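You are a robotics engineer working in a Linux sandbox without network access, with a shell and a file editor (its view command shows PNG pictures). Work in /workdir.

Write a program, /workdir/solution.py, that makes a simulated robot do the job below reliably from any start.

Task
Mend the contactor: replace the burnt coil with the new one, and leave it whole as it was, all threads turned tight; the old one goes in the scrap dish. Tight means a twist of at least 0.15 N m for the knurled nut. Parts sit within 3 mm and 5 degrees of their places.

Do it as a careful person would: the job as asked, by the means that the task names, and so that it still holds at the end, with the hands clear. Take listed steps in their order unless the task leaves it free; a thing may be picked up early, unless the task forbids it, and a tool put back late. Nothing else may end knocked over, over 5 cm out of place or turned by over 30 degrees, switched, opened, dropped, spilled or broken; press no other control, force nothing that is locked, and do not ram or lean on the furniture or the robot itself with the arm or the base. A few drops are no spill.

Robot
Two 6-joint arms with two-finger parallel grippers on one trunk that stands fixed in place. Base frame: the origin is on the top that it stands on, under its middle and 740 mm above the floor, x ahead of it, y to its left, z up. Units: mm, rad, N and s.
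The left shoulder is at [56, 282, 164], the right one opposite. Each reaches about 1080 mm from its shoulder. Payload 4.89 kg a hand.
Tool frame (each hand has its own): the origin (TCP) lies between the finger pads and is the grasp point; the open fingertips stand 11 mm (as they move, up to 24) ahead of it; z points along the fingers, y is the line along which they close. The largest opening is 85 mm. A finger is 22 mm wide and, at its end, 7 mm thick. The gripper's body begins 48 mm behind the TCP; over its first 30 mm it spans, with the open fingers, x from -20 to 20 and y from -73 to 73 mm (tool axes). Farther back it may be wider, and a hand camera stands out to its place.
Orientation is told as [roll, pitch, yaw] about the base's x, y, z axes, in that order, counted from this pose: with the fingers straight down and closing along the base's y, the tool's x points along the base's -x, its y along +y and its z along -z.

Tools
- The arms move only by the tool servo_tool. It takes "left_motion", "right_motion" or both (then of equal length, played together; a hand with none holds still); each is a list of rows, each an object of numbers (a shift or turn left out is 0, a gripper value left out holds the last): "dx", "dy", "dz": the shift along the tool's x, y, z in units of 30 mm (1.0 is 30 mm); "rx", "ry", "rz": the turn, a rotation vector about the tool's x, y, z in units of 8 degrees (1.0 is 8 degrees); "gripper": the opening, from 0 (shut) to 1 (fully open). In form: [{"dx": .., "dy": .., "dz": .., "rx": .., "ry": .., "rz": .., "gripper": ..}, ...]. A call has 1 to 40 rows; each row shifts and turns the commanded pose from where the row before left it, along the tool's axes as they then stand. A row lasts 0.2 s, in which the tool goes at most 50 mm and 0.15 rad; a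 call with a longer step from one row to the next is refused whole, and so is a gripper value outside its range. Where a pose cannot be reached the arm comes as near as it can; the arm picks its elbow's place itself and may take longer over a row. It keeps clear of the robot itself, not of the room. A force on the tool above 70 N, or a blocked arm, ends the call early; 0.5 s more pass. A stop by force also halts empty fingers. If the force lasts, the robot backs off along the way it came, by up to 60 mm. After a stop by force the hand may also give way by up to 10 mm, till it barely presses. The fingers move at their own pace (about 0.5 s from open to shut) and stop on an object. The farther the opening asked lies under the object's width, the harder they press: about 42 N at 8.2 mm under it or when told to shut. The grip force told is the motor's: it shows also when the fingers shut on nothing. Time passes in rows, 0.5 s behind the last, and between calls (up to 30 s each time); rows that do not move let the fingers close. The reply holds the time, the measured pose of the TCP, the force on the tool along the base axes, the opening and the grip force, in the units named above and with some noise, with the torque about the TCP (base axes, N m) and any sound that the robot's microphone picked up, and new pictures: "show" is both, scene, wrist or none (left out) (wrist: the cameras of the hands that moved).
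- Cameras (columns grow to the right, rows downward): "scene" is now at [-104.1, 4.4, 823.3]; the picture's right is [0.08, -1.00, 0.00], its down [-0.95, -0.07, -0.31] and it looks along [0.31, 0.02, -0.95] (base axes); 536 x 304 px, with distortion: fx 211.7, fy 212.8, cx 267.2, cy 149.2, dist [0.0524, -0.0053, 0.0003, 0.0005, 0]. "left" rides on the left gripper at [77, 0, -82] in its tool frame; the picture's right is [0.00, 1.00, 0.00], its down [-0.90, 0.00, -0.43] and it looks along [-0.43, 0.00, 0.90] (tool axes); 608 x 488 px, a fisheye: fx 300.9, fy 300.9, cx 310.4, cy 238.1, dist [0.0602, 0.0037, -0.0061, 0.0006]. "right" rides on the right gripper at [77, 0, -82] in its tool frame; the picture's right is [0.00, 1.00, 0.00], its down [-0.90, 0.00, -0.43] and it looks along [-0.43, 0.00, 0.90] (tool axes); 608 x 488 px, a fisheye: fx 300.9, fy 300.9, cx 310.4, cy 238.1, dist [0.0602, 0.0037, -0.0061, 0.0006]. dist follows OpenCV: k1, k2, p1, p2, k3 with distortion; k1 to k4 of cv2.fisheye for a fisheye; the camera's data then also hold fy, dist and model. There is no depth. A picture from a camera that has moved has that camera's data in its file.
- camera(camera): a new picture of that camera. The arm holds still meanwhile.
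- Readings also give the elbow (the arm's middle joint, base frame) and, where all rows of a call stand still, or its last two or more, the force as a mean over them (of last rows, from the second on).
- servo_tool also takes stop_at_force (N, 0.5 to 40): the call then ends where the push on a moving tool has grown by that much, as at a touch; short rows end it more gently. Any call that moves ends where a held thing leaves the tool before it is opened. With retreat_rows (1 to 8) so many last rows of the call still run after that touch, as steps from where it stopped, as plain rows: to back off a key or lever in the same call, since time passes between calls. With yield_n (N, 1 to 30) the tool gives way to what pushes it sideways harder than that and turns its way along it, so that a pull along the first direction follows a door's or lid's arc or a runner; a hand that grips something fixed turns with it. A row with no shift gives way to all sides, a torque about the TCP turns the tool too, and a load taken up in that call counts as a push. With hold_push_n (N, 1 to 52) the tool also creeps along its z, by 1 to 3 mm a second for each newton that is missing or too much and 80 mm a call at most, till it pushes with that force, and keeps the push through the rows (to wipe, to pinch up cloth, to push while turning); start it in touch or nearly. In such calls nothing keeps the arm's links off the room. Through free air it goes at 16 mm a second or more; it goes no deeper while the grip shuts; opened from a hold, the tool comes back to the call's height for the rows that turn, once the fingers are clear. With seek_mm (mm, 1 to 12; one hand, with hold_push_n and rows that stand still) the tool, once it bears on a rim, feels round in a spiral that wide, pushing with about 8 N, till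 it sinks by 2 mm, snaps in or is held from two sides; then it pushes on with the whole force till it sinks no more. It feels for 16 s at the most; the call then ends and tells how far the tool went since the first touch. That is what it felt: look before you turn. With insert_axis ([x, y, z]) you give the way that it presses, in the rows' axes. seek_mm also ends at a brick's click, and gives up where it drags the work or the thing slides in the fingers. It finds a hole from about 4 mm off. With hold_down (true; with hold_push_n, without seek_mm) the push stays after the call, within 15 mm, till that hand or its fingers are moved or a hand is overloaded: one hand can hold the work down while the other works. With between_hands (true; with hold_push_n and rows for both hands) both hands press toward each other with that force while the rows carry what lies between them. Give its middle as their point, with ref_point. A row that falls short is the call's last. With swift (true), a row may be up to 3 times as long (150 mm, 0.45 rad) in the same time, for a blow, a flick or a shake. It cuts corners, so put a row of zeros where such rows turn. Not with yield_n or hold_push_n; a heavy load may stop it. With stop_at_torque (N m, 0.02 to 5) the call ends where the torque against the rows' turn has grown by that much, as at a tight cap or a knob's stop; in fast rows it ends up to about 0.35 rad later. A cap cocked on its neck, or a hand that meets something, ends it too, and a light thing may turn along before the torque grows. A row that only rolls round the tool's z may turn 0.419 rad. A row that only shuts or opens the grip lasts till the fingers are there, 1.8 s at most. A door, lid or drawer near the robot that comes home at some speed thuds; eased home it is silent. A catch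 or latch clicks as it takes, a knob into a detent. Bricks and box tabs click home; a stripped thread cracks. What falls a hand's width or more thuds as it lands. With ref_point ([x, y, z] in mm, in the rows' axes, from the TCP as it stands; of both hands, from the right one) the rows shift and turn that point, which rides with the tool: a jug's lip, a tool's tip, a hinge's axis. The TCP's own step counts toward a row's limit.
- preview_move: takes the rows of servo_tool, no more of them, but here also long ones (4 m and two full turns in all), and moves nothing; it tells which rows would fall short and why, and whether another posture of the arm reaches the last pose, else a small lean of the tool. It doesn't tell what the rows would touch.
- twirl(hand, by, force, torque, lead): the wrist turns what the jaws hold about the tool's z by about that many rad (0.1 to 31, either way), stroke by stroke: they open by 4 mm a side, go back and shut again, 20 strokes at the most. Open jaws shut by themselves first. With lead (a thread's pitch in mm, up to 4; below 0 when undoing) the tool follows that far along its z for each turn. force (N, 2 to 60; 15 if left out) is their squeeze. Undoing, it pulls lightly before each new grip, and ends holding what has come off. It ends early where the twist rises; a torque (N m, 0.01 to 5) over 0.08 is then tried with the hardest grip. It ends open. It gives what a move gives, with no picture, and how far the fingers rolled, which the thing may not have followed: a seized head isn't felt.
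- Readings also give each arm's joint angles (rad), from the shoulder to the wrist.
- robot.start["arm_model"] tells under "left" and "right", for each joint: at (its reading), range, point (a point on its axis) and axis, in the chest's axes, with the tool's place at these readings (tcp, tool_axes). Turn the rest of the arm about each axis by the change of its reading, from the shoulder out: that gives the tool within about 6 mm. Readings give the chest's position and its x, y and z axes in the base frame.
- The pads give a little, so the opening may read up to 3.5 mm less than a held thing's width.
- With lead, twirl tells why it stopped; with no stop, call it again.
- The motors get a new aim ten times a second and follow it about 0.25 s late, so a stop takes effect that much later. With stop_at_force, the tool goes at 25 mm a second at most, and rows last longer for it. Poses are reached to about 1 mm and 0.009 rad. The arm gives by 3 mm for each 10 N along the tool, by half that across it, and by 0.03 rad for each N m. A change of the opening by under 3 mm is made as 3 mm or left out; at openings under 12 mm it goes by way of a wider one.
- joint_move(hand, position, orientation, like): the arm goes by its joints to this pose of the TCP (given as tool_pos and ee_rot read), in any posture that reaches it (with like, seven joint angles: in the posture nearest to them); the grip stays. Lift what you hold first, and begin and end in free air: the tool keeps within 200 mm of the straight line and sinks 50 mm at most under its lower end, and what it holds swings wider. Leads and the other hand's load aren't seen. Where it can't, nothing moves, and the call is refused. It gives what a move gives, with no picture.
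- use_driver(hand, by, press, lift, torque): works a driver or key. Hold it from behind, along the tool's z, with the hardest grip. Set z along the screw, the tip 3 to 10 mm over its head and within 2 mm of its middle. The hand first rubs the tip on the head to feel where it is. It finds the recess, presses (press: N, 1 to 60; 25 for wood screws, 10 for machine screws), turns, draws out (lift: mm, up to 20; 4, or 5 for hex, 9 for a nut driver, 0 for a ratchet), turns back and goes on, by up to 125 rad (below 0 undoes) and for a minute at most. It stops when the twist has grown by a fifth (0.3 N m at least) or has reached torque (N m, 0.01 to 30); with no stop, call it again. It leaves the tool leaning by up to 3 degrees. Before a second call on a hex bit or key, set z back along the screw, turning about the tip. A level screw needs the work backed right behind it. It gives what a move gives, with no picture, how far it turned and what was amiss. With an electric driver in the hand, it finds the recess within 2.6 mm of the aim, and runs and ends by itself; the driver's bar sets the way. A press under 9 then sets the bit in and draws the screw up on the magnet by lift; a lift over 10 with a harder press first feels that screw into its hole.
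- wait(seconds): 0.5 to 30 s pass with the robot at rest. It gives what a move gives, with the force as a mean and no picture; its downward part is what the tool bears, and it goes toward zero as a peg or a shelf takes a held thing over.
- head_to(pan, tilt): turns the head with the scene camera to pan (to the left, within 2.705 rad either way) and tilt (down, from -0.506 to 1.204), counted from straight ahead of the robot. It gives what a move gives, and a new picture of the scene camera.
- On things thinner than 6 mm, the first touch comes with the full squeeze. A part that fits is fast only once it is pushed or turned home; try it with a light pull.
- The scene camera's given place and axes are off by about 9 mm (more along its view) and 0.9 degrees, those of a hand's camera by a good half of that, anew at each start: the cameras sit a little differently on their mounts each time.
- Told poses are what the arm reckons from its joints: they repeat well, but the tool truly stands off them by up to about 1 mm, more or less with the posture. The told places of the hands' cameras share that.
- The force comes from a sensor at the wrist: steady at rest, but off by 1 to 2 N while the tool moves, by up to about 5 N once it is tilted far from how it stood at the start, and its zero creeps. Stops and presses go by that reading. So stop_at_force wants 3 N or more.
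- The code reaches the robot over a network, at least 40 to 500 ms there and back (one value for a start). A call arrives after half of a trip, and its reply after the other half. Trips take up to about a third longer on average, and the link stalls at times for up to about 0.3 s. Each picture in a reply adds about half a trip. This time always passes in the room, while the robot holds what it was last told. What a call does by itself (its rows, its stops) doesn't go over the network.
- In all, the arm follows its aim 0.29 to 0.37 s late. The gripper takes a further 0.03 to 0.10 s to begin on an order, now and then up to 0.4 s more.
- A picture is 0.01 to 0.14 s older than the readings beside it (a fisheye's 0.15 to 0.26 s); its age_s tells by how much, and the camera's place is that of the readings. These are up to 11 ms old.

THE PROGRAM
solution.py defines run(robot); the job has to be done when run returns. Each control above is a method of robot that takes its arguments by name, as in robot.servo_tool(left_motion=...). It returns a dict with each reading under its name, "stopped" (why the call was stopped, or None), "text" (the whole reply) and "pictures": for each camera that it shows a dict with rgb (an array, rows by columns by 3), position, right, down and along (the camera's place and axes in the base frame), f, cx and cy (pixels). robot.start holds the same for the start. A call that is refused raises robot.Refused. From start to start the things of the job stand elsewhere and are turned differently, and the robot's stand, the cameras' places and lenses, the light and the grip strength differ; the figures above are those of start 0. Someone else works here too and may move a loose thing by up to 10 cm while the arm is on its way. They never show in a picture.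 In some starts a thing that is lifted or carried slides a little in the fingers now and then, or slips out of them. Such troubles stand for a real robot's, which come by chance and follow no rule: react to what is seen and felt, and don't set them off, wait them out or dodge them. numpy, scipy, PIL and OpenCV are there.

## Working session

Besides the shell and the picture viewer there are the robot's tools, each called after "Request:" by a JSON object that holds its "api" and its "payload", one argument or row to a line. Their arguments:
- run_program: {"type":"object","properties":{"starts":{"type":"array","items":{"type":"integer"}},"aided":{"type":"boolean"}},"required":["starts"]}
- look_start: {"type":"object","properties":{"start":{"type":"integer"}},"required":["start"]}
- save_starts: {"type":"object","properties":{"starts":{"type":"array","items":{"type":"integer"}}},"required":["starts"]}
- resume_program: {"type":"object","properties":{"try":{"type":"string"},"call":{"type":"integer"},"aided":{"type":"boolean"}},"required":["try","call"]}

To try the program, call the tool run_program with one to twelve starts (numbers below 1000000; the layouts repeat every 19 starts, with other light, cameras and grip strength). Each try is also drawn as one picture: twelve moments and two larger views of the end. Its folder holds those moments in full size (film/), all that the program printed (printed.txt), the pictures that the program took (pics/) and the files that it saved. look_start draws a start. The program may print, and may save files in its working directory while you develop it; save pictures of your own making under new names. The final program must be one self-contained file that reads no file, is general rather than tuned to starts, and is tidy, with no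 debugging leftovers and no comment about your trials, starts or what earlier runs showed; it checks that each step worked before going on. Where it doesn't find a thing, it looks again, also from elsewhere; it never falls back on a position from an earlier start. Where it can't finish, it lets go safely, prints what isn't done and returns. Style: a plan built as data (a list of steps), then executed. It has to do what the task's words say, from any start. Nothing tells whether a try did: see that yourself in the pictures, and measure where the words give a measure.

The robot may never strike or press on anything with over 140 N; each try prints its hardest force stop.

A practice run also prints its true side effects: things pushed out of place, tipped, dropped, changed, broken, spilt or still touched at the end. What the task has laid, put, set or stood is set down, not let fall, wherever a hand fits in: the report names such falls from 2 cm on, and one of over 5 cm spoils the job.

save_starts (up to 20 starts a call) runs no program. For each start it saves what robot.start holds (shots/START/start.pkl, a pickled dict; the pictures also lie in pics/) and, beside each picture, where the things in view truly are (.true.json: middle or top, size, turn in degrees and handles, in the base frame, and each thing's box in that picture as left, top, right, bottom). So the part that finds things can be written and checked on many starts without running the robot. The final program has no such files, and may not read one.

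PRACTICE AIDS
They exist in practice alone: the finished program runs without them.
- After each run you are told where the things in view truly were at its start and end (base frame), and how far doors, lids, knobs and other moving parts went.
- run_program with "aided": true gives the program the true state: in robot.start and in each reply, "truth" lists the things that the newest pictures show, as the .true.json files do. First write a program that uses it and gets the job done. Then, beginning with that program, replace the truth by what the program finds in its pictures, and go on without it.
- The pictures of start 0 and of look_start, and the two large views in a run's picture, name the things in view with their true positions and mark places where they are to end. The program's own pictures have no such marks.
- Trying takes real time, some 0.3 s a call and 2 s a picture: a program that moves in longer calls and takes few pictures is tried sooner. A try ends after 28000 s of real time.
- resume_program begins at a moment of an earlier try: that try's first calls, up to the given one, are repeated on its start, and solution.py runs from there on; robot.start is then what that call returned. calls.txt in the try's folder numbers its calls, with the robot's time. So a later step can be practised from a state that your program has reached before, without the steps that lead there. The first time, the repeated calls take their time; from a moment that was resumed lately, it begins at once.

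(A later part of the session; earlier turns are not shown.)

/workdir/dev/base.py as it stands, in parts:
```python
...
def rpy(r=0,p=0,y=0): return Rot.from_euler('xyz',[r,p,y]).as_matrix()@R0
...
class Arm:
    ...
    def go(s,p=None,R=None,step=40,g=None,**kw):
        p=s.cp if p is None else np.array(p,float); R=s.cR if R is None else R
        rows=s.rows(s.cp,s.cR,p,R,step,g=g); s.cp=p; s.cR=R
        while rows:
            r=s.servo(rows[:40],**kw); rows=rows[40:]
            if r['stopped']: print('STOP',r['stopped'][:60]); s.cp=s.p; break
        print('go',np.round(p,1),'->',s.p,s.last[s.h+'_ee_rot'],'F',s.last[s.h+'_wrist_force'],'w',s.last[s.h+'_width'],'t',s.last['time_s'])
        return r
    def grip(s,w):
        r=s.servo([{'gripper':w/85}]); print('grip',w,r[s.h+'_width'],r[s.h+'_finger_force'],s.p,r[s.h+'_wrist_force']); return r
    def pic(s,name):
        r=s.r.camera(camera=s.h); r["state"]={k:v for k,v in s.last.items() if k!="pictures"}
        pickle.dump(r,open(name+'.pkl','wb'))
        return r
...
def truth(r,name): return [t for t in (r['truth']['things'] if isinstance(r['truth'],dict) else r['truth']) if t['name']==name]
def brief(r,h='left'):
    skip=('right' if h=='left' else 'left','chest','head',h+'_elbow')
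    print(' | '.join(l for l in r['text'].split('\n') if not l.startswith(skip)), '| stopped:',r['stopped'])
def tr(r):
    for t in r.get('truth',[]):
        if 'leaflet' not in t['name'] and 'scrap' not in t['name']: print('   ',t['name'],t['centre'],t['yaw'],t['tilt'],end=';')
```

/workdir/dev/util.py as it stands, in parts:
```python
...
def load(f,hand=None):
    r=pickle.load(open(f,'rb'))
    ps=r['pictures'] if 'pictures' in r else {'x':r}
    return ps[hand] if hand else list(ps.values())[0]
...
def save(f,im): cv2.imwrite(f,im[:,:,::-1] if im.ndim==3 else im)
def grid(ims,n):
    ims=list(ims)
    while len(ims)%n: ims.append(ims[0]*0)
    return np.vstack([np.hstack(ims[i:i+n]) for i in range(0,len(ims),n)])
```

View /workdir/tmp/b.png

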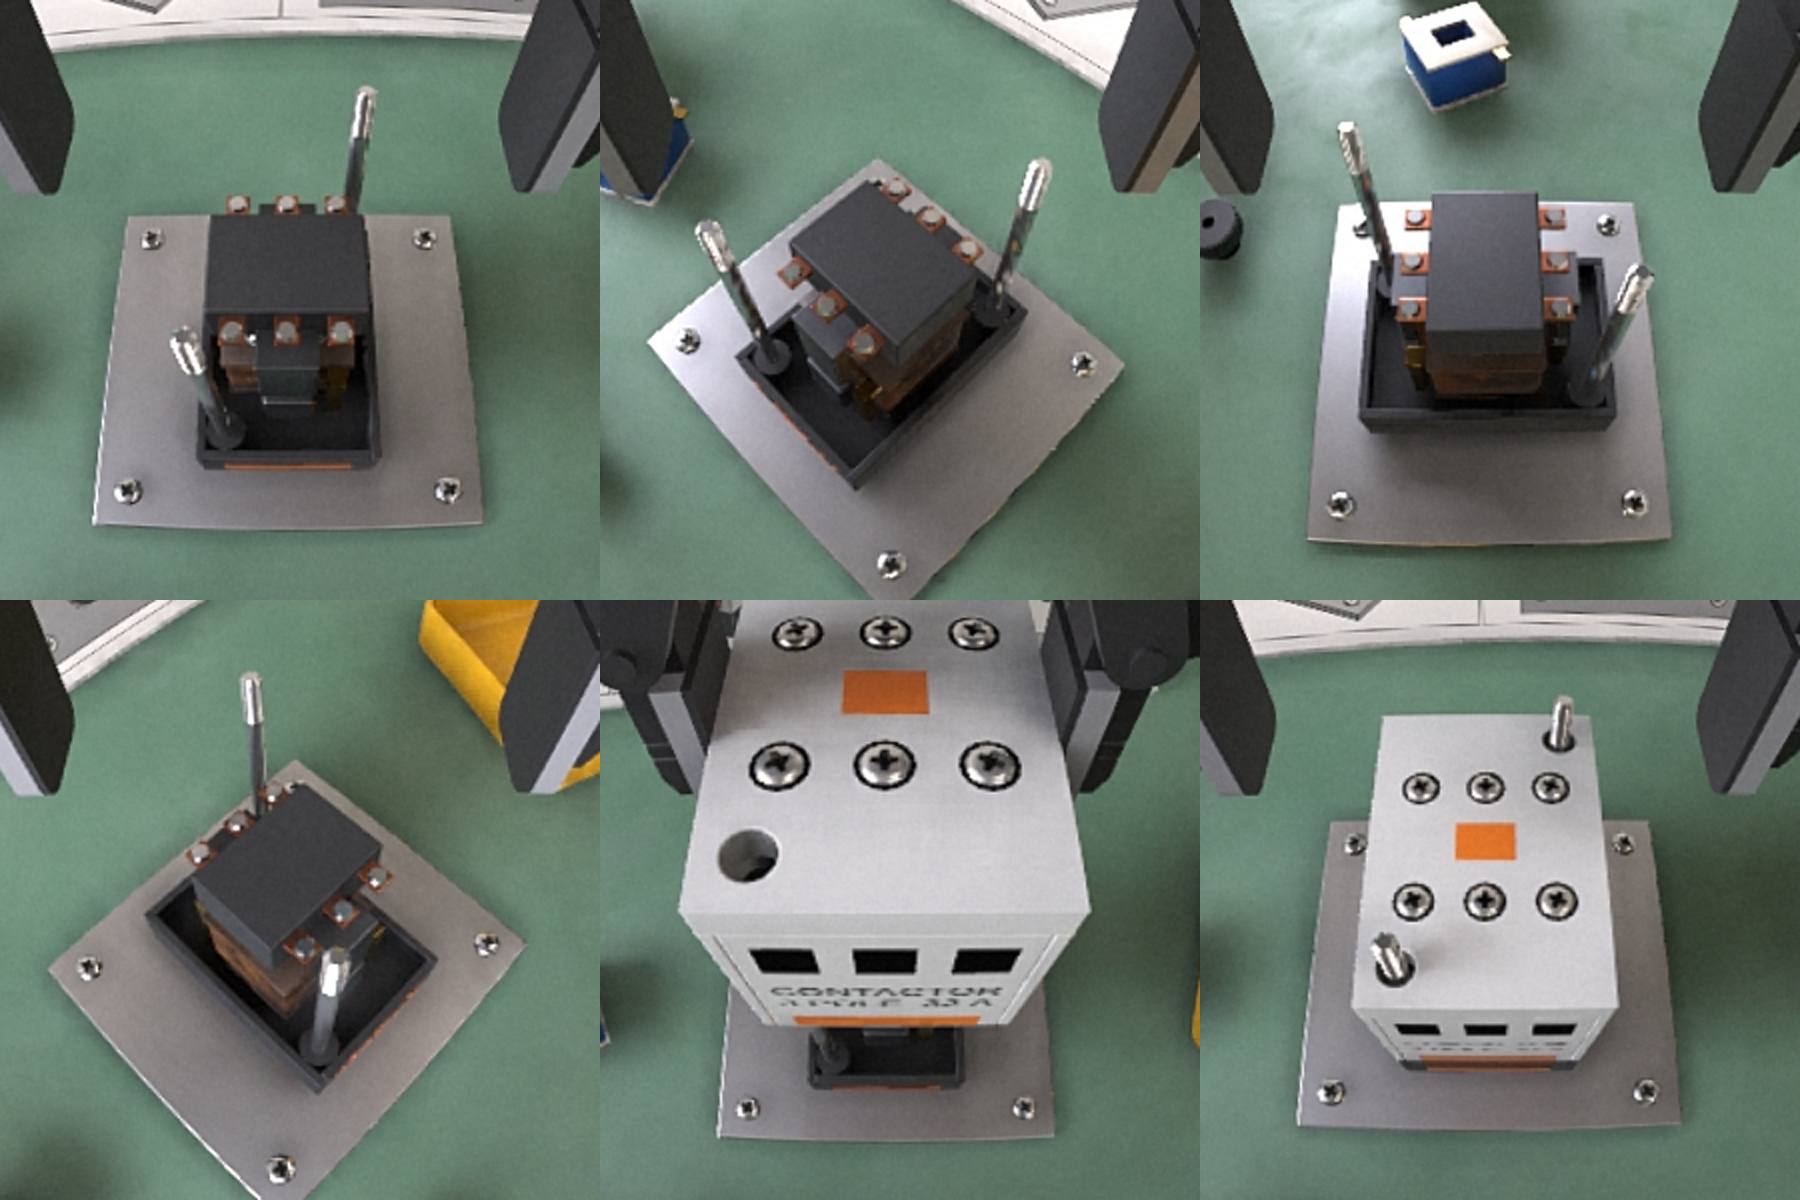

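Request:
{"api": "resume_program", "payload": {
  "try": "runs/007_start12",
  "call": 77,
  "aided": true
}}

```text
start 12: the program ran to its end; ended at 540 s after 55 calls; force stops 0; side effects: none; picture: runs/008_start12/film.png
truly, at the start (base frame, mm): new coil middle [296.0, 229.0, 14.0], turned -154.0 degrees; contactor cover middle [310.0, 90.0, 55.0], turned -90.0 degrees; knurled nut middle [279.0, 109.0, 95.0], turned -90.0 degrees; knurled nut middle [341.0, 71.0, 95.0], turned -90.0 degrees; con scrap top [311.0, -115.0, 4.0], turned -111.0 degrees; contactor leaflet middle [573.0, 148.0, 133.0], turned -88.0 degrees; scrap dish middle [311.0, -115.0, 14.0], turned -111.0 degrees
truly, at the end (base frame, mm): new coil middle [296.0, 229.0, 14.0], turned -154.0 degrees; armature middle [199.0, 39.0, 18.0], turned -90.0 degrees; contactor cover middle [301.0, 330.0, 31.0], turned -90.0 degrees; knurled nut middle [201.0, 199.0, 9.0], turned -93.0 degrees; knurled nut middle [202.0, 139.0, 9.0], turned -91.0 degrees; burnt coil middle [311.0, -117.0, 18.0], turned -90.0 degrees; con scrap top [311.0, -115.0, 4.0], turned -111.0 degrees; scrap dish middle [311.0, -115.0, 14.0], turned -111.0 degrees; contactor leaflet middle [573.0, 148.0, 133.0], turned -88.0 degrees
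0.0, 0.0, -1.571] F [0.0, -0.2, -0.5] w 85.1 t 503.6
go [310.  90. 120.] -> [310.5  90.  119.6] [-0.007, -0.004, -0.002] F [-0.1, 0.1, -0.5] w 85.1 t 506.8
go [310.  90. 120.] -> [310.5  90.  119.6] [-0.007, -0.004, -0.002] F [-0.5, 0.5, -0.2] w 52.4 t 508.0
go [310.  90.  70.] -> [310.1  89.7  69.4] [-0.004, 0.002, -0.002] F [-0.2, -0.4, -0.4] w 52.4 t 509.3
go [310.  90.  52.] -> [310.7  89.7  51.5] [-0.004, 0.0, -0.002] F [-0.5, 0.4, 0.0] w 52.4 t 510.8
grip 0 38.0 30.5 [310.5  90.2  51.6] [-0.4, 0.1, 0.0]
go [310.  90.  90.] -> [310.4  90.1  89.8] [-0.004, 0.0, -0.002] F [-0.4, 0.3, -1.5] w 38.0 t 514.2
go [310.  90. 150.] -> [310.2  90.4 149.5] [-0.004, 0.0, -0.002] F [-0.7, 0.3, -1.3] w 38.0 t 515.5
    new coil [296.0, 229.0, 14.0] -154.0 0;    armature [199.0, 39.0, 18.0] -90.0 0;    contactor cover [301.0, 330.0, 31.0] -90.0 0;    knurled nut [201.0, 199.0, 9.0] -93.0 0;    knurled nut [202.0, 139.0, 9.0] -91.0 0;    burnt coil [309.0, 90.0, 128.0] -90.0 0;go [ 311. -115.  150.] -> [ 311.3 -115.4  150.1] [-0.004, 0.0, -0.002] F [-0.4, 0.2, -1.0] w 38.0 t 517.5
go [ 311. -115.   60.] -> [ 311.3 -115.5   59.8] [-0.004, 0.0, -0.002] F [-0.4, 0.2, -0.5] w 38.0 t 518.8
STOP stopped in row 1 (left hand): the force on the tool changed 
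go [ 311. -115.   30.] -> [ 311.6 -115.9   39.7] [-0.004, 0.0, -0.002] F [-0.2, 0.3, 0.1] w 38.0 t 520.6
grip 55 55.2 0.0 [ 311.6 -115.9   39.7] [-0.5, 0.1, -0.5]
go [ 311. -115.  130.] -> [ 310.9 -113.9  129.9] [-0.005, -0.001, -0.002] F [-0.2, 0.2, -0.7] w 85.1 t 523.0
    new coil [296.0, 229.0, 14.0] -154.0 0;    armature [199.0, 39.0, 18.0] -90.0 0;    contactor cover [301.0, 330.0, 31.0] -90.0 0;    knurled nut [201.0, 199.0, 9.0] -93.0 0;    knurled nut [202.0, 139.0, 9.0] -91.0 0;    burnt coil [311.0, -117.0, 18.0] -90.0 0;go [310.  90. 120.] -> [309.8  90.8 119.1] [-0.008, 0.0, -0.002] F [-0.1, -0.3, -0.4] w 85.1 t 525.0
go [310.  90. 120.] -> [309.7  90.7 118.9] [-0.005, 0.0, 0.799] F [-0.4, -0.2, -0.1] w 85.1 t 527.0
go [310.  90. 120.] -> [309.8  90.7 118.7] [-0.002, 0.003, 1.572] F [-0.6, 0.3, -0.1] w 85.1 t 529.0
go [310.  90. 120.] -> [309.8  90.6 118.8] [-0.004, 0.0, -1.569] F [-0.7, 0.4, -0.3] w 85.1 t 534.4
go [310.  90. 120.] -> [309.7  90.7 118.8] [-0.002, -0.002, 0.004] F [-0.4, 0.0, -0.4] w 85.1 t 537.6
go [310.  90.  70.] -> [309.8  90.5  69.2] [0.0, -0.002, 0.002] F [-0.2, 0.1, 0.0] w 52.0 t 538.8
go [310.  90. 130.] -> [309.7  90.8 129.6] [-0.002, -0.004, 0.002] F [-0.1, 0.2, -0.8] w 85.1 t 540.0
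```

```bash
cd /workdir; cat runs/008*/printed.txt | cut -c1-400;  python3 -c "
import sys; sys.path.insert(0,'dev')
from util import *
ims=[load(f'runs/008_start12/{i}.pkl')['rgb'][::-1,::-1] for i in ['ag','ad','ad1','b0','b2','b5','bg','bd','e0','e1','e2','e5']]
ims=[cv2.resize(i[80:380,150:450],None,fx=1.6,fy=1.6,interpolation=cv2.INTER_CUBIC) for i in ims]
save('tmp/b.png',grid(ims,4))
"
```

```text
go [310.  90. 110.] -> [309.4  89.6 109.7] [-0.004, 0.0, -0.004] F [-0.4, 0.1, -0.3] w 60.5 t 474.1
go [310.  90.  80.] -> [309.6  90.1  79.7] [-0.005, 0.0, -0.005] F [-0.1, 0.1, 0.2] w 60.5 t 475.2
grip 0 40.0 31.2 [309.7  90.1  79.9] [-0.5, -0.2, -0.1]
go [310.  90. 110.] -> [309.7  90.2 109.9] [-0.005, 0.0, -0.005] F [-0.2, -0.1, -2.4] w 40.0 t 477.7
go [310.  90. 180.] -> [309.8  90.4 180.4] [-0.005, 0.0, -0.005] F [-0.2, -0.2, -1.5] w 40.0 t 479.1
    new coil [296.0, 229.0, 14.0] -154.0 0;    armature [310.0, 90.0, 157.0] -90.0 0;    contactor cover [301.0, 330.0, 31.0] -90.0 0;    knurled nut [201.0, 199.0, 9.0] -93.0 0;    knurled nut [202.0, 139.0, 9.0] -91.0 0;    burnt coil [310.0, 89.0, 30.0] -90.0 0;go [200.  40. 180.] -> [199.2  40.2 179.4] [-0.005, -0.002, -0.005] F [-0.4, 0.0, -1.5] w 40.0 t 480.8
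go [200.  40.  55.] -> [199.4  40.2  54.8] [-0.005, -0.002, -0.005] F [-0.4, -0.2, -1.1] w 40.0 t 482.2
STOP stopped in row 1 (left hand): the force on the tool changed 
go [200.  40.  30.] -> [199.4  40.1  41.9] [-0.005, 0.0, -0.005] F [-0.4, -0.5, 0.2] w 40.0 t 483.8
grip 60 60.5 0.0 [199.4  40.2  41.8] [0.0, -0.3, -0.1]
go [200.  40.  70.] -> [200.6  40.4  69.4] [-0.005, 0.0, -0.005] F [0.1, 0.0, -0.4] w 85.1 t 486.3
    new coil [296.0, 229.0, 14.0] -154.0 0;    armature [199.0, 39.0, 18.0] -90.0 0;    contactor cover [301.0, 330.0, 31.0] -90.0 0;    knurled nut [201.0, 199.0, 9.0] -93.0 0;    knurled nut [202.0, 139.0, 9.0] -91.0 0;    burnt coil [310.0, 89.0, 30.0] -90.0 0;go [200.  40.  70.] -> [200.6  40.4  69.4] [-0.004, -0.004, -1.574] F [-0.4, -0.4, -0.2] w 85.1 t 489.5
go [200.  40. 130.] -> [200.3  40.2 130.3] [-0.007, 0.0, 0.0] F [-0.4, 0.3, -0.6] w 85.1 t 492.7
go [310.  90. 120.] -> [310.6  90.3 119.2] [-0.009, 0.004, -0.003] F [-0.6, 0.1, -0.2] w 85.1 t 494.2
go [310.  90. 120.] -> [310.4  90.2 119.2] [-0.002, 0.007, 0.799] F [-0.6, -0.2, -0.2] w 85.1 t 496.2
go [310.  90. 120.] -> [310.8  90.2 119.8] [-0.002, 0.002, 1.567] F [-0.5, -0.2, 0.2] w 85.1 t 498.2
go [310.  90. 120.] -> [310.5  89.9 119.3] [0.0, 0.0, -1.571] F [0.0, -0.2, -0.5] w 85.1 t 503.6
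go [310.  90. 120.] -> [310.5  90.  119.6] [-0.007, -0.004, -0.002] F [-0.1, 0.1, -0.5] w 85.1 t 506.8
go [310.  90. 120.] -> [310.5  90.  119.6] [-0.007, -0.004, -0.002] F [-0.5, 0.5, -0.2] w 52.4 t 508.0
go [310.  90.  70.] -> [310.1  89.7  69.4] [-0.004, 0.002, -0.002] F [-0.2, -0.4, -0.4] w 52.4 t 509.3
go [310.  90.  52.] -> [310.7  89.7  51.5] [-0.004, 0.0, -0.002] F [-0.5, 0.4, 0.0] w 52.4 t 510.8
grip 0 38.0 30.5 [310.5  90.2  51.6] [-0.4, 0.1, 0.0]
go [310.  90.  90.] -> [310.4  90.1  89.8] [-0.004, 0.0, -0.002] F [-0.4, 0.3, -1.5] w 38.0 t 514.2
go [310.  90. 150.] -> [310.2  90.4 149.5] [-0.004, 0.0, -0.002] F [-0.7, 0.3, -1.3] w 38.0 t 515.5
    new coil [296.0, 229.0, 14.0] -154.0 0;    armature [199.0, 39.0, 18.0] -90.0 0;    contactor cover [301.0, 330.0, 31.0] -90.0 0;    knurled nut [201.0, 199.0, 9.0] -93.0 0;    knurled nut [202.0, 139.0, 9.0] -91.0 0;    burnt coil [309.0, 90.0, 128.0] -90.0 0;go [ 311. -115.  150.] -> [ 311.3 -115.4  150.1] [-0.004, 0.0, -0.002] F [-0.4, 0.2, -1.0] w 38.0 t 517.5
go [ 311. -115.   60.] -> [ 311.3 -115.5   59.8] [-0.004, 0.0, -0.002] F [-0.4, 0.2, -0.5] w 38.0 t 518.8
STOP stopped in row 1 (left hand): the force on the tool changed 
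go [ 311. -115.   30.] -> [ 311.6 -115.9   39.7] [-0.004, 0.0, -0.002] F [-0.2, 0.3, 0.1] w 38.0 t 520.6
grip 55 55.2 0.0 [ 311.6 -115.9   39.7] [-0.5, 0.1, -0.5]
go [ 311. -115.  130.] -> [ 310.9 -113.9  129.9] [-0.005, -0.001, -0.002] F [-0.2, 0.2, -0.7] w 85.1 t 523.0
    new coil [296.0, 229.0, 14.0] -154.0 0;    armature [199.0, 39.0, 18.0] -90.0 0;    contactor cover [301.0, 330.0, 31.0] -90.0 0;    knurled nut [201.0, 199.0, 9.0] -93.0 0;    knurled nut [202.0, 139.0, 9.0] -91.0 0;    burnt coil [311.0, -117.0, 18.0] -90.0 0;go [310.  90. 120.] -> [309.8  90.8 119.1] [-0.008, 0.0, -0.002] F [-0.1, -0.3, -0.4] w 85.1 t 525.0
go [310.  90. 120.] -> [309.7  90.7 118.9] [-0.005, 0.0, 0.799] F [-0.4, -0.2, -0.1] w 85.1 t 527.0
go [310.  90. 120.] -> [309.8  90.7 118.7] [-0.002, 0.003, 1.572] F [-0.6, 0.3, -0.1] w 85.1 t 529.0
go [310.  90. 120.] -> [309.8  90.6 118.8] [-0.004, 0.0, -1.569] F [-0.7, 0.4, -0.3] w 85.1 t 534.4
go [310.  90. 120.] -> [309.7  90.7 118.8] [-0.002, -0.002, 0.004] F [-0.4, 0.0, -0.4] w 85.1 t 537.6
go [310.  90.  70.] -> [309.8  90.5  69.2] [0.0, -0.002, 0.002] F [-0.2, 0.1, 0.0] w 52.0 t 538.8
go [310.  90. 130.] -> [309.7  90.8 129.6] [-0.002, -0.004, 0.002] F [-0.1, 0.2, -0.8] w 85.1 t 540.0
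```

View /workdir/tmp/b.png

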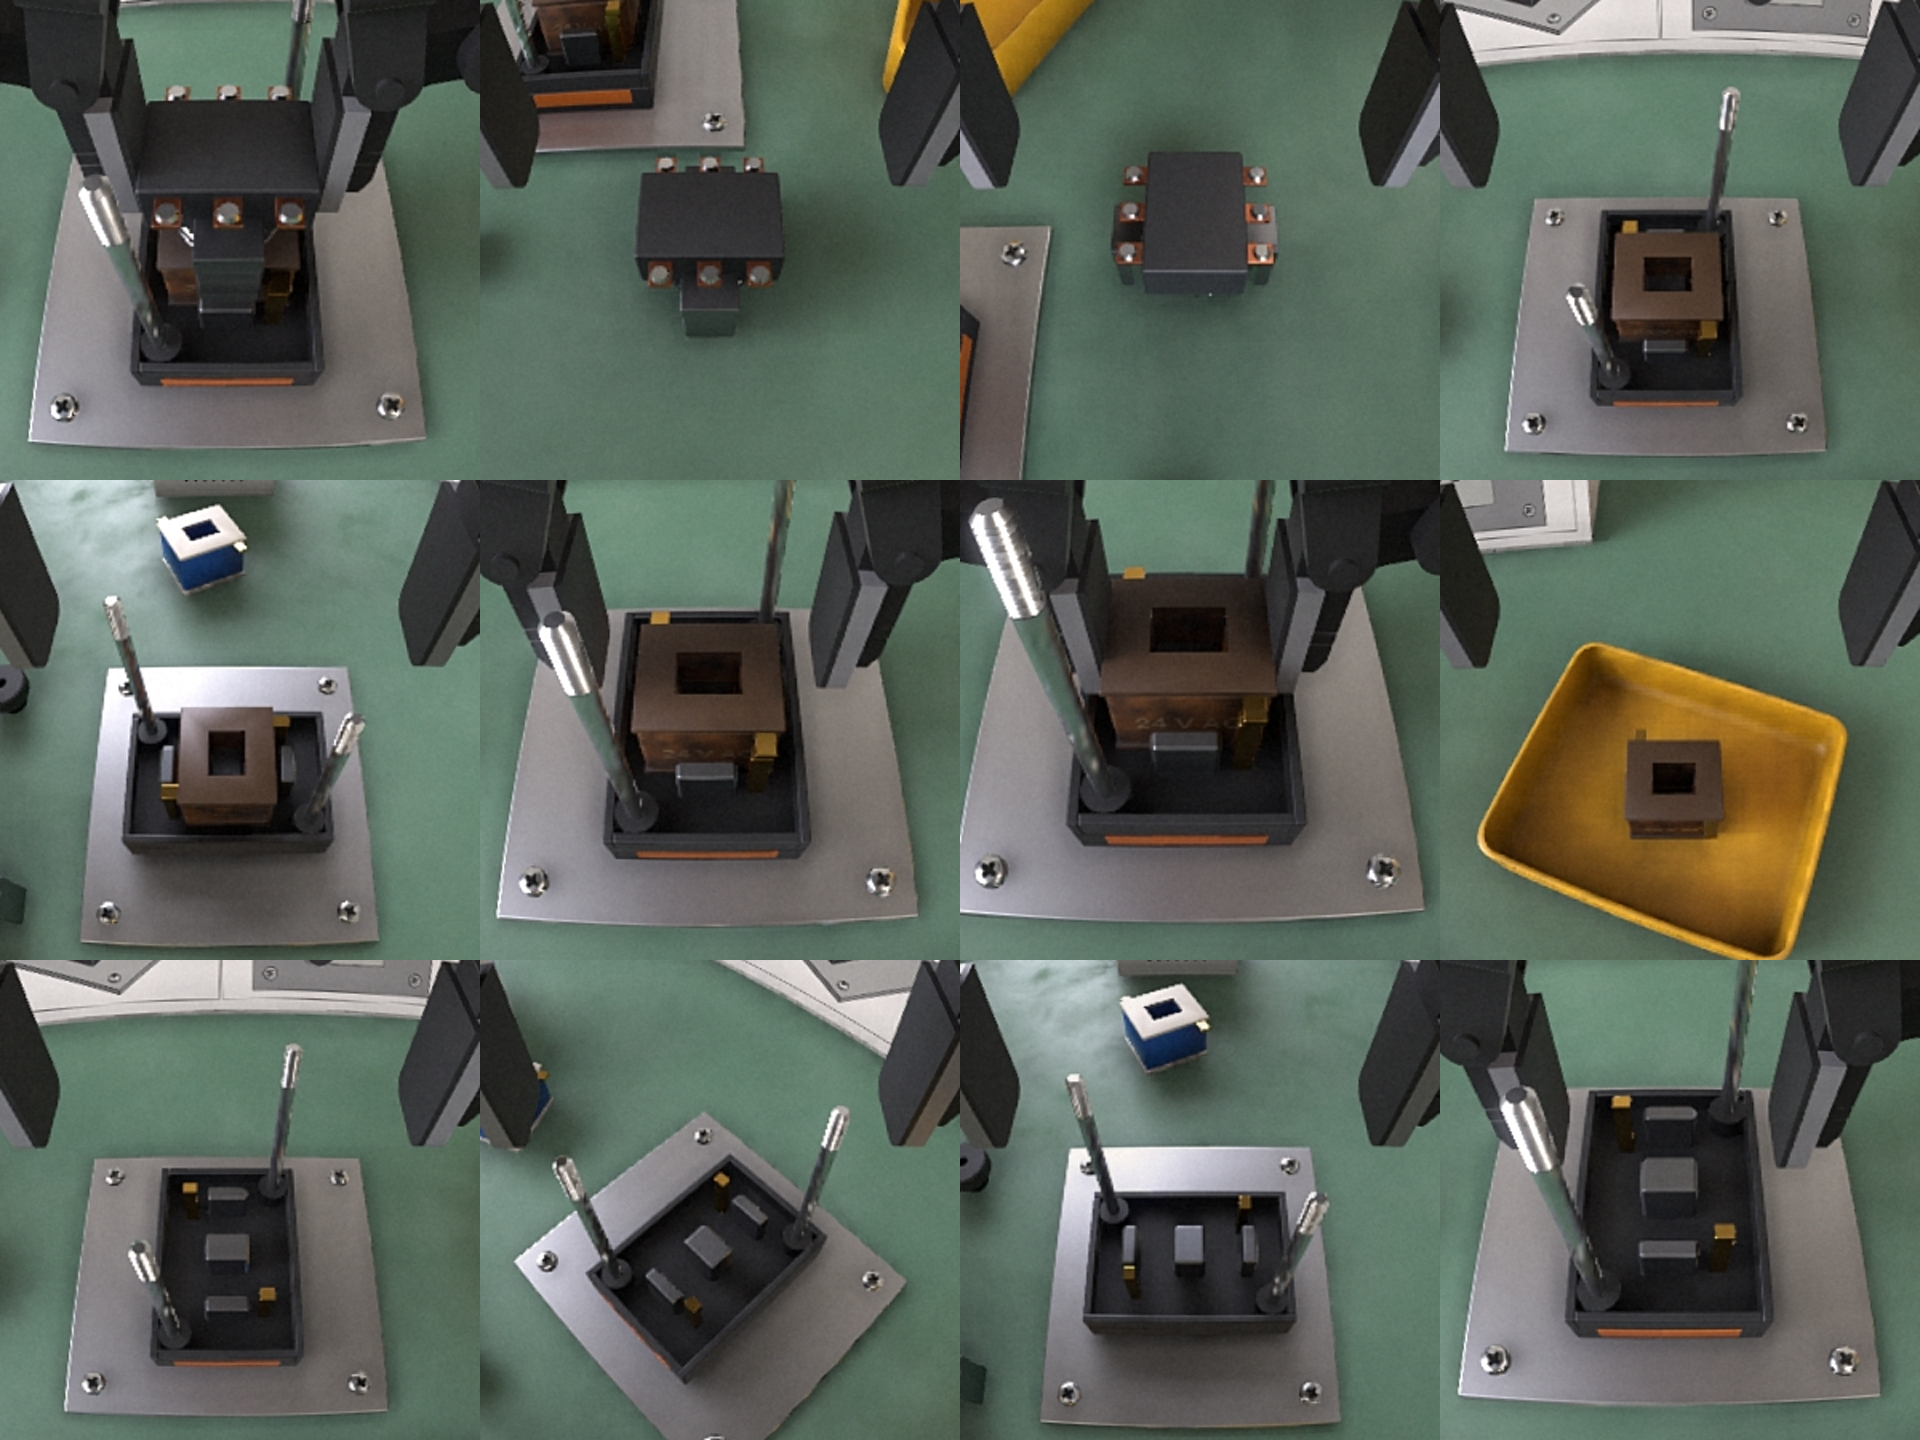

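```bash
cd /workdir; cat >> dev/base.py <<'EOF'
def fine(a,p,R,n=2):
    p=np.array(p,float)
    a.go(p,R)
    for i in range(n):
        a.cp=a.p; a.cR=a.R
        a.go(p,R)
EOF
cat > dev/e6.py <<'EOF'
def run(robot):
    a=Arm(robot,'left')
    c=np.array([310.,90,0])
    R=rpy(0,0,np.radians(-64))
    a.go([296,229,130],R,g=60); a.pic('k0')
    a.go([296,229,70],R); a.pic('k1')
    fine(a,[296,229,36],R); a.pic('k2')
    a.grip(0); a.pic('k3')
    a.go([296,229,150],R); tr(a.pic('k4'))
    a.go([310,90,150],rpy())
    fine(a,[310,90,80],rpy()); tr(a.pic('k5'))
    a.go([310,90,45],rpy(),stop_at_force=5); tr(a.pic('k6'))
    a.grip(52); a.go([310,90,130],rpy()); tr(a.pic('k7'))
    a.go([199.4,40,130],g=60); fine(a,[199.4,40,42],rpy()); a.grip(0)
    a.go([199.4,40,170]); a.go([310,90,170])
    fine(a,[310,90,100],rpy()); tr(a.pic('k8'))
    a.go([310,90,70],rpy(),stop_at_force=5); tr(a.pic('k9'))
    a.grip(55); a.go([310,90,130],rpy(),); tr(a.pic('k10'))
    a.go([300.6,330,130],g=80); fine(a,[300.6,330,58],rpy()); a.grip(0)
    a.go([300.6,330,180]); a.go([310,90,180])
    fine(a,[310,90,165],rpy()); tr(a.pic('k11'))
    a.go([310,90,70],rpy(),stop_at_force=6); tr(a.pic('k12'))
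    a.grip(80); a.go([310,90,150],rpy(),); tr(a.pic('k13'))
    a.go([201,199,150],g=45); fine(a,[201,199,28],rpy()); a.grip(0)
    a.go([201,199,150]); a.go([279,109,150])
    fine(a,[279,109,135],rpy()); tr(a.pic('k14'))
    a.go([279,109,110],rpy(),stop_at_force=4); tr(a.pic('k15'))
    for i in range(4):
        a.last=robot.twirl(hand='left',by=31,force=30,lead=0.8,torque=0.25)
        brief(a.last); tr(a.pic(f't{i}'))
        if a.last['stopped']: break
EOF
cat dev/base.py dev/e6.py > solution.py; tail -1 runs/008_start12/calls.txt
```

```text
132 540.0 s servo_tool
```

Request:
{"api": "resume_program", "payload": {
  "try": "runs/008_start12",
  "call": 132,
  "aided": true
}}

```text
start 12: the program ran to its end; ended at 780 s after 73 calls; force stops 0; side effects: none; picture: runs/009_start12/film.png
truly, at the start (base frame, mm): new coil middle [296.0, 229.0, 14.0], turned -154.0 degrees; contactor cover middle [310.0, 90.0, 55.0], turned -90.0 degrees; knurled nut middle [279.0, 109.0, 95.0], turned -90.0 degrees; knurled nut middle [341.0, 71.0, 95.0], turned -90.0 degrees; con scrap top [311.0, -115.0, 4.0], turned -111.0 degrees; contactor leaflet middle [573.0, 148.0, 133.0], turned -88.0 degrees; scrap dish middle [311.0, -115.0, 14.0], turned -111.0 degrees
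truly, at the end (base frame, mm): new coil middle [310.0, 89.0, 30.0], turned -90.0 degrees; armature middle [311.0, 89.0, 56.0], turned -90.0 degrees; contactor cover middle [306.0, 312.0, 31.0], turned -90.0 degrees; knurled nut middle [279.0, 109.0, 95.0], turned 41.0 degrees; knurled nut middle [202.0, 139.0, 9.0], turned -91.0 degrees; burnt coil middle [311.0, -117.0, 18.0], turned -90.0 degrees; con scrap top [311.0, -115.0, 4.0], turned -111.0 degrees; scrap dish middle [311.0, -115.0, 14.0], turned -111.0 degrees; contactor leaflet middle [573.0, 148.0, 133.0], turned -88.0 degrees
 0;    burnt coil [311.0, -117.0, 18.0] -90.0 0;STOP stopped in row 1 (left hand): the force on the tool changed 
go [279. 109. 110.] -> [279.  109.  127.2] [-0.004, 0.0, -0.003] F [-0.3, 0.3, -1.1] w 23.7 t 612.2
    new coil [310.0, 89.0, 30.0] -90.0 0;    armature [311.0, 89.0, 56.0] -90.0 0;    contactor cover [306.0, 312.0, 31.0] -90.0 0;    knurled nut [280.0, 108.0, 108.0] -94.0 2;    knurled nut [202.0, 139.0, 9.0] -91.0 0;    burnt coil [311.0, -117.0, 18.0] -90.0 0;time_s: 675.6 | left_tool_pos: [278.1, 109.4, 125.3] | left_ee_rot: [-0.012, -0.007, 3.128] | left_wrist_force: [-0.5, 0.1, -0.5] | left_mean force: [-0.57, 0.02, -0.47] | left_torque: [0.0, -0.1, 0.0] | left_width: 35.6 | left_finger_force: 0.1 | left_joint angles: [0.602, -0.164, 0.0, 2.314, 2.14, 1.578, -2.553] | fingers rolled: 18.85 | strokes: 7 | stopped: None
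    new coil [310.0, 89.0, 30.0] -90.0 0;    armature [311.0, 89.0, 56.0] -90.0 0;    contactor cover [306.0, 312.0, 31.0] -90.0 0;    knurled nut [279.0, 109.0, 98.0] -100.0 0;    knurled nut [202.0, 139.0, 9.0] -91.0 0;    burnt coil [311.0, -117.0, 18.0] -90.0 0;time_s: 736.5 | left_tool_pos: [278.6, 109.6, 122.2] | left_ee_rot: [-0.021, -0.002, 3.119] | left_wrist_force: [-0.2, -0.5, -0.4] | left_mean force: [-0.24, -0.21, -0.33] | left_torque: [0.08, -0.06, 0.0] | left_width: 35.6 | left_finger_force: 0.1 | left_joint angles: [0.609, -0.155, 0.0, 2.318, 2.15, 1.587, -2.557] | fingers rolled: 15.708 | strokes: 6 | stopped: None
    new coil [310.0, 89.0, 30.0] -90.0 0;    armature [311.0, 89.0, 56.0] -90.0 0;    contactor cover [306.0, 312.0, 31.0] -90.0 0;    knurled nut [279.0, 109.0, 96.0] 70.0 0;    knurled nut [202.0, 139.0, 9.0] -91.0 0;    burnt coil [311.0, -117.0, 18.0] -90.0 0;time_s: 780.0 | left_tool_pos: [278.4, 109.5, 120.3] | left_ee_rot: [0.016, 0.016, -0.773] | left_wrist_force: [-0.3, -0.4, -0.7] | left_mean force: [-0.28, -0.48, -0.73] | left_torque: [0.07, -0.09, 0.0] | left_width: 34.0 | left_finger_force: 0.1 | left_joint angles: [0.609, -0.152, 0.0, 2.321, 2.155, 1.588, -0.162] | fingers rolled: 6.772 | strokes: 5 | stopped: the twist at the wrist rose to the torque asked for | stopped: the twist at the wrist rose to the torque asked for
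    new coil [310.0, 89.0, 30.0] -90.0 0;    armature [311.0, 89.0, 56.0] -90.0 0;    contactor cover [306.0, 312.0, 31.0] -90.0 0;    knurled nut [279.0, 109.0, 95.0] 41.0 0;    knurled nut [202.0, 139.0, 9.0] -91.0 0;    burnt coil [311.0, -117.0, 18.0] -90.0 0;
```

```bash
cd /workdir; sed 's/;go/;\ngo/; s/;time/;\ntime/' runs/009*/printed.txt | sed 's/left_//g; s/knurled //g; s/contactor //g; s/\.0\b//g; s/  */ /g' | cut -c1-420
```

```text
go [296. 229. 130.] -> [295.8 228.9 129. ] [-0.004, 0, -1.119] F [-0.4, -0.3, 0.3] w 60 t 542.3
go [296. 229. 70.] -> [295.4 229.7 69.8] [-0.004, 0.002, -1.117] F [-0.3, 0.3, -0.1] w 60 t 543.5
go [296. 229. 36.] -> [295.5 229.9 35.4] [-0.006, 0.003, -1.117] F [-0.6, 0.1, -0.4] w 60 t 544.5
go [296. 229. 36.] -> [296.5 228.8 36.4] [0.005, -0.002, -1.119] F [-0.7, 0.3, -0.3] w 60 t 545.4
go [296. 229. 36.] -> [296.5 228.5 35.4] [-0.004, 0.001, -1.117] F [-0.5, 0.1, -0.3] w 60 t 546.3
grip 0 38 31.2 [295.4 228.4 35.4] [0.2, 0, -0.2]
go [296. 229. 150.] -> [296.5 228.7 149.9] [-0.004, 0.001, -1.117] F [-0.6, 0.1, -1.4] w 38 t 549.5
 new coil [296, 230, 129] -154 0; armature [199, 39, 18] -90 0; cover [301, 330, 31] -90 0; nut [201, 199, 9] -93 0; nut [202, 139, 9] -91 0; burnt coil [311, -117, 18] -90 0;
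go [310. 90. 150.] -> [310.1 89.6 149.8] [-0.002, 0.003, 0.001] F [-0.1, 0.8, -1.3] w 38 t 551.9
go [310. 90. 80.] -> [310.4 89.5 80.1] [-0.002, 0.003, 0] F [-0.3, 0, -0.7] w 38 t 552.9
go [310. 90. 80.] -> [310.1 89.8 80. ] [-0.002, 0.003, 0] F [0.1, 0.2, -1.2] w 38 t 553.8
go [310. 90. 80.] -> [309.9 89.7 79.8] [0.007, -0.005, 0] F [-0.4, 0.1, -1] w 38 t 554.7
 new coil [309, 89, 58] -90 0; armature [199, 39, 18] -90 0; cover [301, 330, 31] -90 0; nut [201, 199, 9] -93 0; nut [202, 139, 9] -91 0; burnt coil [311, -117, 18] -90 0;STOP stopped in row 1 (left hand): the force on the tool changed 
go [310. 90. 45.] -> [310.5 90.2 51.6] [0.005, -0.009, -0.002] F [0, 0.2, 0.3] w 38 t 557
 new coil [309, 90, 30] -90 0; armature [199, 39, 18] -90 0; cover [301, 330, 31] -90 0; nut [201, 199, 9] -93 0; nut [202, 139, 9] -91 0; burnt coil [311, -117, 18] -90 0;grip 52 52 0.1 [309.4 90.2 51.7] [-0.5, 0.5, -0.1]
go [310. 90. 130.] -> [309.1 89.9 130.3] [0, -0.005, -0.003] F [-0.7, 0.1, -0.9] w 52 t 559.3
 new coil [309, 89, 30] -90 0; armature [199, 39, 18] -90 0; cover [301, 330, 31] -90 0; nut [201, 199, 9] -93 0; nut [202, 139, 9] -91 0; burnt coil [311, -117, 18] -90 0;
go [199.4 40. 130. ] -> [198.6 39.8 129.9] [0.003, -0.007, -0.002] F [-0.5, 0.1, -0.4] w 60 t 560.9
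go [199.4 40. 42. ] -> [199.2 40.5 41.8] [0.003, -0.004, -0.002] F [-0.3, 0, 0] w 60 t 562.1
go [199.4 40. 42. ] -> [199.4 39.4 41.9] [0.002, 0.003, 0.007] F [-0.3, -0.2, -0.5] w 60 t 563
go [199.4 40. 42. ] -> [198.9 40.1 41.8] [0.001, -0.005, -0.002] F [-0.1, -0.3, -0.8] w 60 t 563.9
grip 0 40 30.5 [198.8 40.1 42. ] [-0.3, -0.1, -0.3]
go [199.4 40. 170. ] -> [198.8 40.6 170.2] [0.001, -0.004, -0.002] F [-0.7, 0.2, -2.2] w 40 t 567.1
go [310. 90. 170.] -> [310. 90.3 170.2] [0.001, -0.005, -0.002] F [-0.8, 0.5, -1.4] w 40 t 568.7
go [310. 90. 100.] -> [310. 89.9 100.3] [0.001, -0.004, -0.002] F [-0.6, 0.5, -1.6] w 40 t 569.8
go [310. 90. 100.] -> [310. 89.9 99.9] [0.001, -0.004, -0.002] F [-0.6, 0, -2] w 40 t 570.7
go [310. 90. 100.] -> [310.1 89.8 99.2] [-0.007, 0.006, -0.002] F [-0.2, 0.3, -1.4] w 40 t 571.6
 new coil [309, 89, 30] -90 0; armature [310, 89, 76] -90 1; cover [301, 330, 31] -90 0; nut [201, 199, 9] -93 0; nut [202, 139, 9] -91 0; burnt coil [311, -117, 18] -90 0;STOP stopped in row 1 (left hand): the force on the tool changed 
go [310. 90. 70.] -> [310.5 89.8 80. ] [-0.007, 0.006, -0.002] F [-0.4, 0.1, -0.1] w 40 t 573.5
 new coil [310, 89, 30] -90 0; armature [311, 89, 56] -90 0; cover [301, 330, 31] -90 0; nut [201, 199, 9] -93 0; nut [202, 139, 9] -91 0; burnt coil [311, -117, 18] -90 0;grip 55 55.2 0 [309.3 89.8 79.7] [-0.6, 0.1, -0.2]
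go [310. 90. 130.] -> [309.5 90.9 130.1] [-0.009, 0.004, -0.002] F [-0.7, 0.4, -0.7] w 55.2 t 575.8
 new coil [310, 89, 30] -90 0; armature [311, 89, 56] -90 0; cover [301, 330, 31] -90 0; nut [201, 199, 9] -93 0; nut [202, 139, 9] -91 0; burnt coil [311, -117, 18] -90 0;
go [300.6 330. 130. ] -> [300. 330.3 128.4] [-0.012, 0.005, -0.002] F [-0.4, -0.2, -0.6] w 80.5 t 578
go [300.6 330. 58. ] -> [301. 329.2 60.2] [-0.019, 0.004, -0.002] F [-0.4, -2.8, 10.8] w 81.7 t 579.1
go [300.6 330. 58. ] -> [301. 329.6 59.5] [0, -0.002, -0.001] F [-0.5, -4.3, 13.1] w 81.2 t 580
go [300.6 330. 58. ] -> [300.7 330.3 58.1] [0, -0.002, -0.001] F [-0.1, -4.5, 14.1] w 80.7 t 580.9
grip 0 38.4 13.3 [300.3 331.4 57. ] [-1.3, -0.2, 12.1]
STOP stopped in row 3 (left hand): the held thing left the tool; 
go [300.6 330. 180. ] -> [299.1 330.4 115.3] [0.016, 0.002, 0.003] F [-0.2, 0, -0.8] w 33.6 t 587.6
go [310. 90. 180.] -> [311.4 88.9 175.6] [0.016, 0, 0.003] F [-0.4, 0.5, -0.5] w 33.6 t 589.7
go [310. 90. 165.] -> [311.2 90.3 161.2] [0.016, 0, 0.003] F [-0.6, 0.1, -0.4] w 33.6 t 590.6
go [310. 90. 165.] -> [309.8 89.2 165.3] [-0.003, 0, 0.004] F [-0.5, -0.1, -0.7] w 33.6 t 591.5
go [310. 90. 165.] -> [310. 90.5 165. ] [-0.002, 0, -0.005] F [-0.8, 0.3, -0.8] w 33.6 t 592.5
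 new coil [310, 89, 30] -90 0; armature [311, 89, 56] -90 0; cover [306, 312, 31] -90 0; nut [201, 199, 9] -93 0; nut [202, 139, 9] -91 0; burnt coil [311, -117, 18] -90 0;STOP stopped in row 3 (left hand): the force on the tool changed 
go [310. 90. 70.] -> [309.9 90.1 97.7] [-0.002, 0, -0.005] F [-3.1, 2.6, 9.8] w 33.1 t 596.3
 new coil [310, 89, 30] -90 0; armature [311, 89, 56] -90 0; cover [306, 312, 31] -90 0; nut [201, 199, 9] -93 0; nut [202, 139, 9] -91 0; burnt coil [311, -117, 18] -90 0;grip 80 80 0.6 [309.9 90. 97.6] [-0.6, -0.1, -0.6]
go [310. 90. 150.] -> [310.1 90.1 149.9] [-0.004, -0.002, -0.005] F [-0.2, -0.1, -0.9] w 80 t 598.8
 new coil [310, 89, 30] -90 0; armature [311, 89, 56] -90 0; cover [306, 312, 31] -90 0; nut [201, 199, 9] -93 0; nut [202, 139, 9] -91 0; burnt coil [311, -117, 18] -90 0;
go [201. 199. 150.] -> [201.7 199.2 149.8] [-0.007, -0.004, -0.003] F [-0.9, -0.2, -0.6] w 44.9 t 600.4
go [201. 199. 28.] -> [201.9 199.7 28. ] [0.004, 0.002, -0.005] F [-0.4, 0.1, -0.4] w 44.9 t 601.9
go [201. 199. 28.] -> [201.4 198.5 28.3] [-0.005, 0, 0.005] F [-0.6, 0.1, -0.2] w 44.9 t 602.8
go [201. 199. 28.] -> [200.4 199.4 28.2] [0.003, 0, -0.005] F [-0.6, 0.3, -0.4] w 44.9 t 603.6
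grip 0 23.9 31 [200.5 199.4 28.2] [-0.7, 0, -0.6]
go [201. 199. 150.] -> [200.7 199. 150.2] [0.005, 0.002, -0.004] F [-0.9, -0.4, -0.9] w 23.9 t 606.8
go [279. 109. 150.] -> [278.2 108.6 149.1] [0.005, 0.002, -0.005] F [-0.7, 0.1, -0.8] w 23.9 t 608.1
go [279. 109. 135.] -> [278.2 108.8 134.6] [0.003, 0, -0.005] F [-0.4, -0.3, -0.3] w 23.9 t 609
go [279. 109. 135.] -> [279.2 108.7 134.6] [0.004, 0, 0.005] F [-0.9, -0.4, -0.2] w 23.9 t 609.9
go [279. 109. 135.] -> [279.2 109. 135.5] [-0.005, 0, -0.003] F [-0.5, 0, -0.9] w 23.9 t 610.8
 new coil [310, 89, 30] -90 0; armature [311, 89, 56] -90 0; cover [306, 312, 31] -90 0; nut [280, 108, 116] -93 1; nut [202, 139, 9] -91 0; burnt coil [311, -117, 18] -90 0;STOP stopped in row 1 (left hand): the force on the tool changed 
go [279. 109. 110.] -> [279. 109. 127.2] [-0.004, 0, -0.003] F [-0.3, 0.3, -1.1] w 23.7 t 612.2
 new coil [310, 89, 30] -90 0; armature [311, 89, 56] -90 0; cover [306, 312, 31] -90 0; nut [280, 108, 108] -94 2; nut [202, 139, 9] -91 0; burnt coil [311, -117, 18] -90 0;
time_s: 675.6 | tool_pos: [278.1, 109.4, 125.3] | ee_rot: [-0.012, -0.007, 3.128] | wrist_force: [-0.5, 0.1, -0.5] | mean force: [-0.57, 0.02, -0.47] | torque: [0, -0.1, 0] | width: 35.6 | finger_force: 0.1 | joint angles: [0.602, -0.164, 0, 2.314, 2.14, 1.578, -2.553] | fingers rolled: 18.85 | strokes: 7 | stopped: None
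 new coil [310, 89, 30] -90 0; armature [311, 89, 56] -90 0; cover [306, 312, 31] -90 0; nut [279, 109, 98] -100 0; nut [202, 139, 9] -91 0; burnt coil [311, -117, 18] -90 0;
time_s: 736.5 | tool_pos: [278.6, 109.6, 122.2] | ee_rot: [-0.021, -0.002, 3.119] | wrist_force: [-0.2, -0.5, -0.4] | mean force: [-0.24, -0.21, -0.33] | torque: [0.08, -0.06, 0] | width: 35.6 | finger_force: 0.1 | joint angles: [0.609, -0.155, 0, 2.318, 2.15, 1.587, -2.557] | fingers rolled: 15.708 | strokes: 6 | stopped: None
 new coil [310, 89, 30] -90 0; armature [311, 89, 56] -90 0; cover [306, 312, 31] -90 0; nut [279, 109, 96] 70 0; nut [202, 139, 9] -91 0; burnt coil [311, -117, 18] -90 0;
time_s: 780 | tool_pos: [278.4, 109.5, 120.3] | ee_rot: [0.016, 0.016, -0.773] | wrist_force: [-0.3, -0.4, -0.7] | mean force: [-0.28, -0.48, -0.73] | torque: [0.07, -0.09, 0] | width: 34 | finger_force: 0.1 | joint angles: [0.609, -0.152, 0, 2.321, 2.155, 1.588, -0.162] | fingers rolled: 6.772 | strokes: 5 | stopped: the twist at the wrist rose to the torque asked for | stopped: the twist at the wrist rose to the to
 new coil [310, 89, 30] -90 0; armature [311, 89, 56] -90 0; cover [306, 312, 31] -90 0; nut [279, 109, 95] 41 0; nut [202, 139, 9] -91 0; burnt coil [311, -117, 18] -90 0;
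```

```bash
cd /workdir; cat > dev/e7.py <<'EOF'
def run(robot):
    a=Arm(robot,'left'); b=Arm(robot,'right')
    k=truth(robot.start,'new coil')[0]; print(k)
    a.go([a.p[0],a.p[1],400]); b.go([b.p[0],b.p[1],400]); b.go([400,-450,400])
    a.go([200,150,350],rpy()); a.go([200,150,200],rpy())
    r=robot.camera(camera='scene')
    a.go([150,150,200],rpy(0,0,-2.36)); a.pic('p0')
    a.go([100,150,200],rpy(0,-0.6,-2.0)); a.pic('p1')
    a.go([0,150,200],rpy(0,-0.6,-1.57)); a.pic('p2')
    a.go([200,150,250],rpy(0,0,0))
    pickle.dump(robot.camera(camera='right'),open('r0.pkl','wb'))
    b.go([300,-250,300],rpy(0,0,2.36)); b.pic('r1')
    b.go([300,-250,200],rpy(0,-0.9,1.9)); b.pic('r2')
    b.go([400,-450,400],rpy())
    c=np.array(k['centre'],float)
    for arm in (a,):
      for dy in (90,-90,0,180):
        y=np.radians((k['yaw']+dy+180)%360-180)
        R=rpy(0,0,y)
        p1=np.array([c[0],c[1],200.]); p2=np.array([c[0],c[1],36.])
        rows=arm.rows(arm.cp,arm.cR,arm.cp,R,step=400,astep=1)+arm.rows(arm.cp,R,p1,R,step=400)+arm.rows(p1,R,p2,R,step=20,g=55)
        r=robot.preview_move(**{arm.h+'_motion':rows})
        print(np.degrees(y),len(rows),{k:v for k,v in r.items() if k not in('pictures','truth','text')})
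EOF
cat dev/base.py dev/e7.py > solution.py
```

```text
(no output)
```

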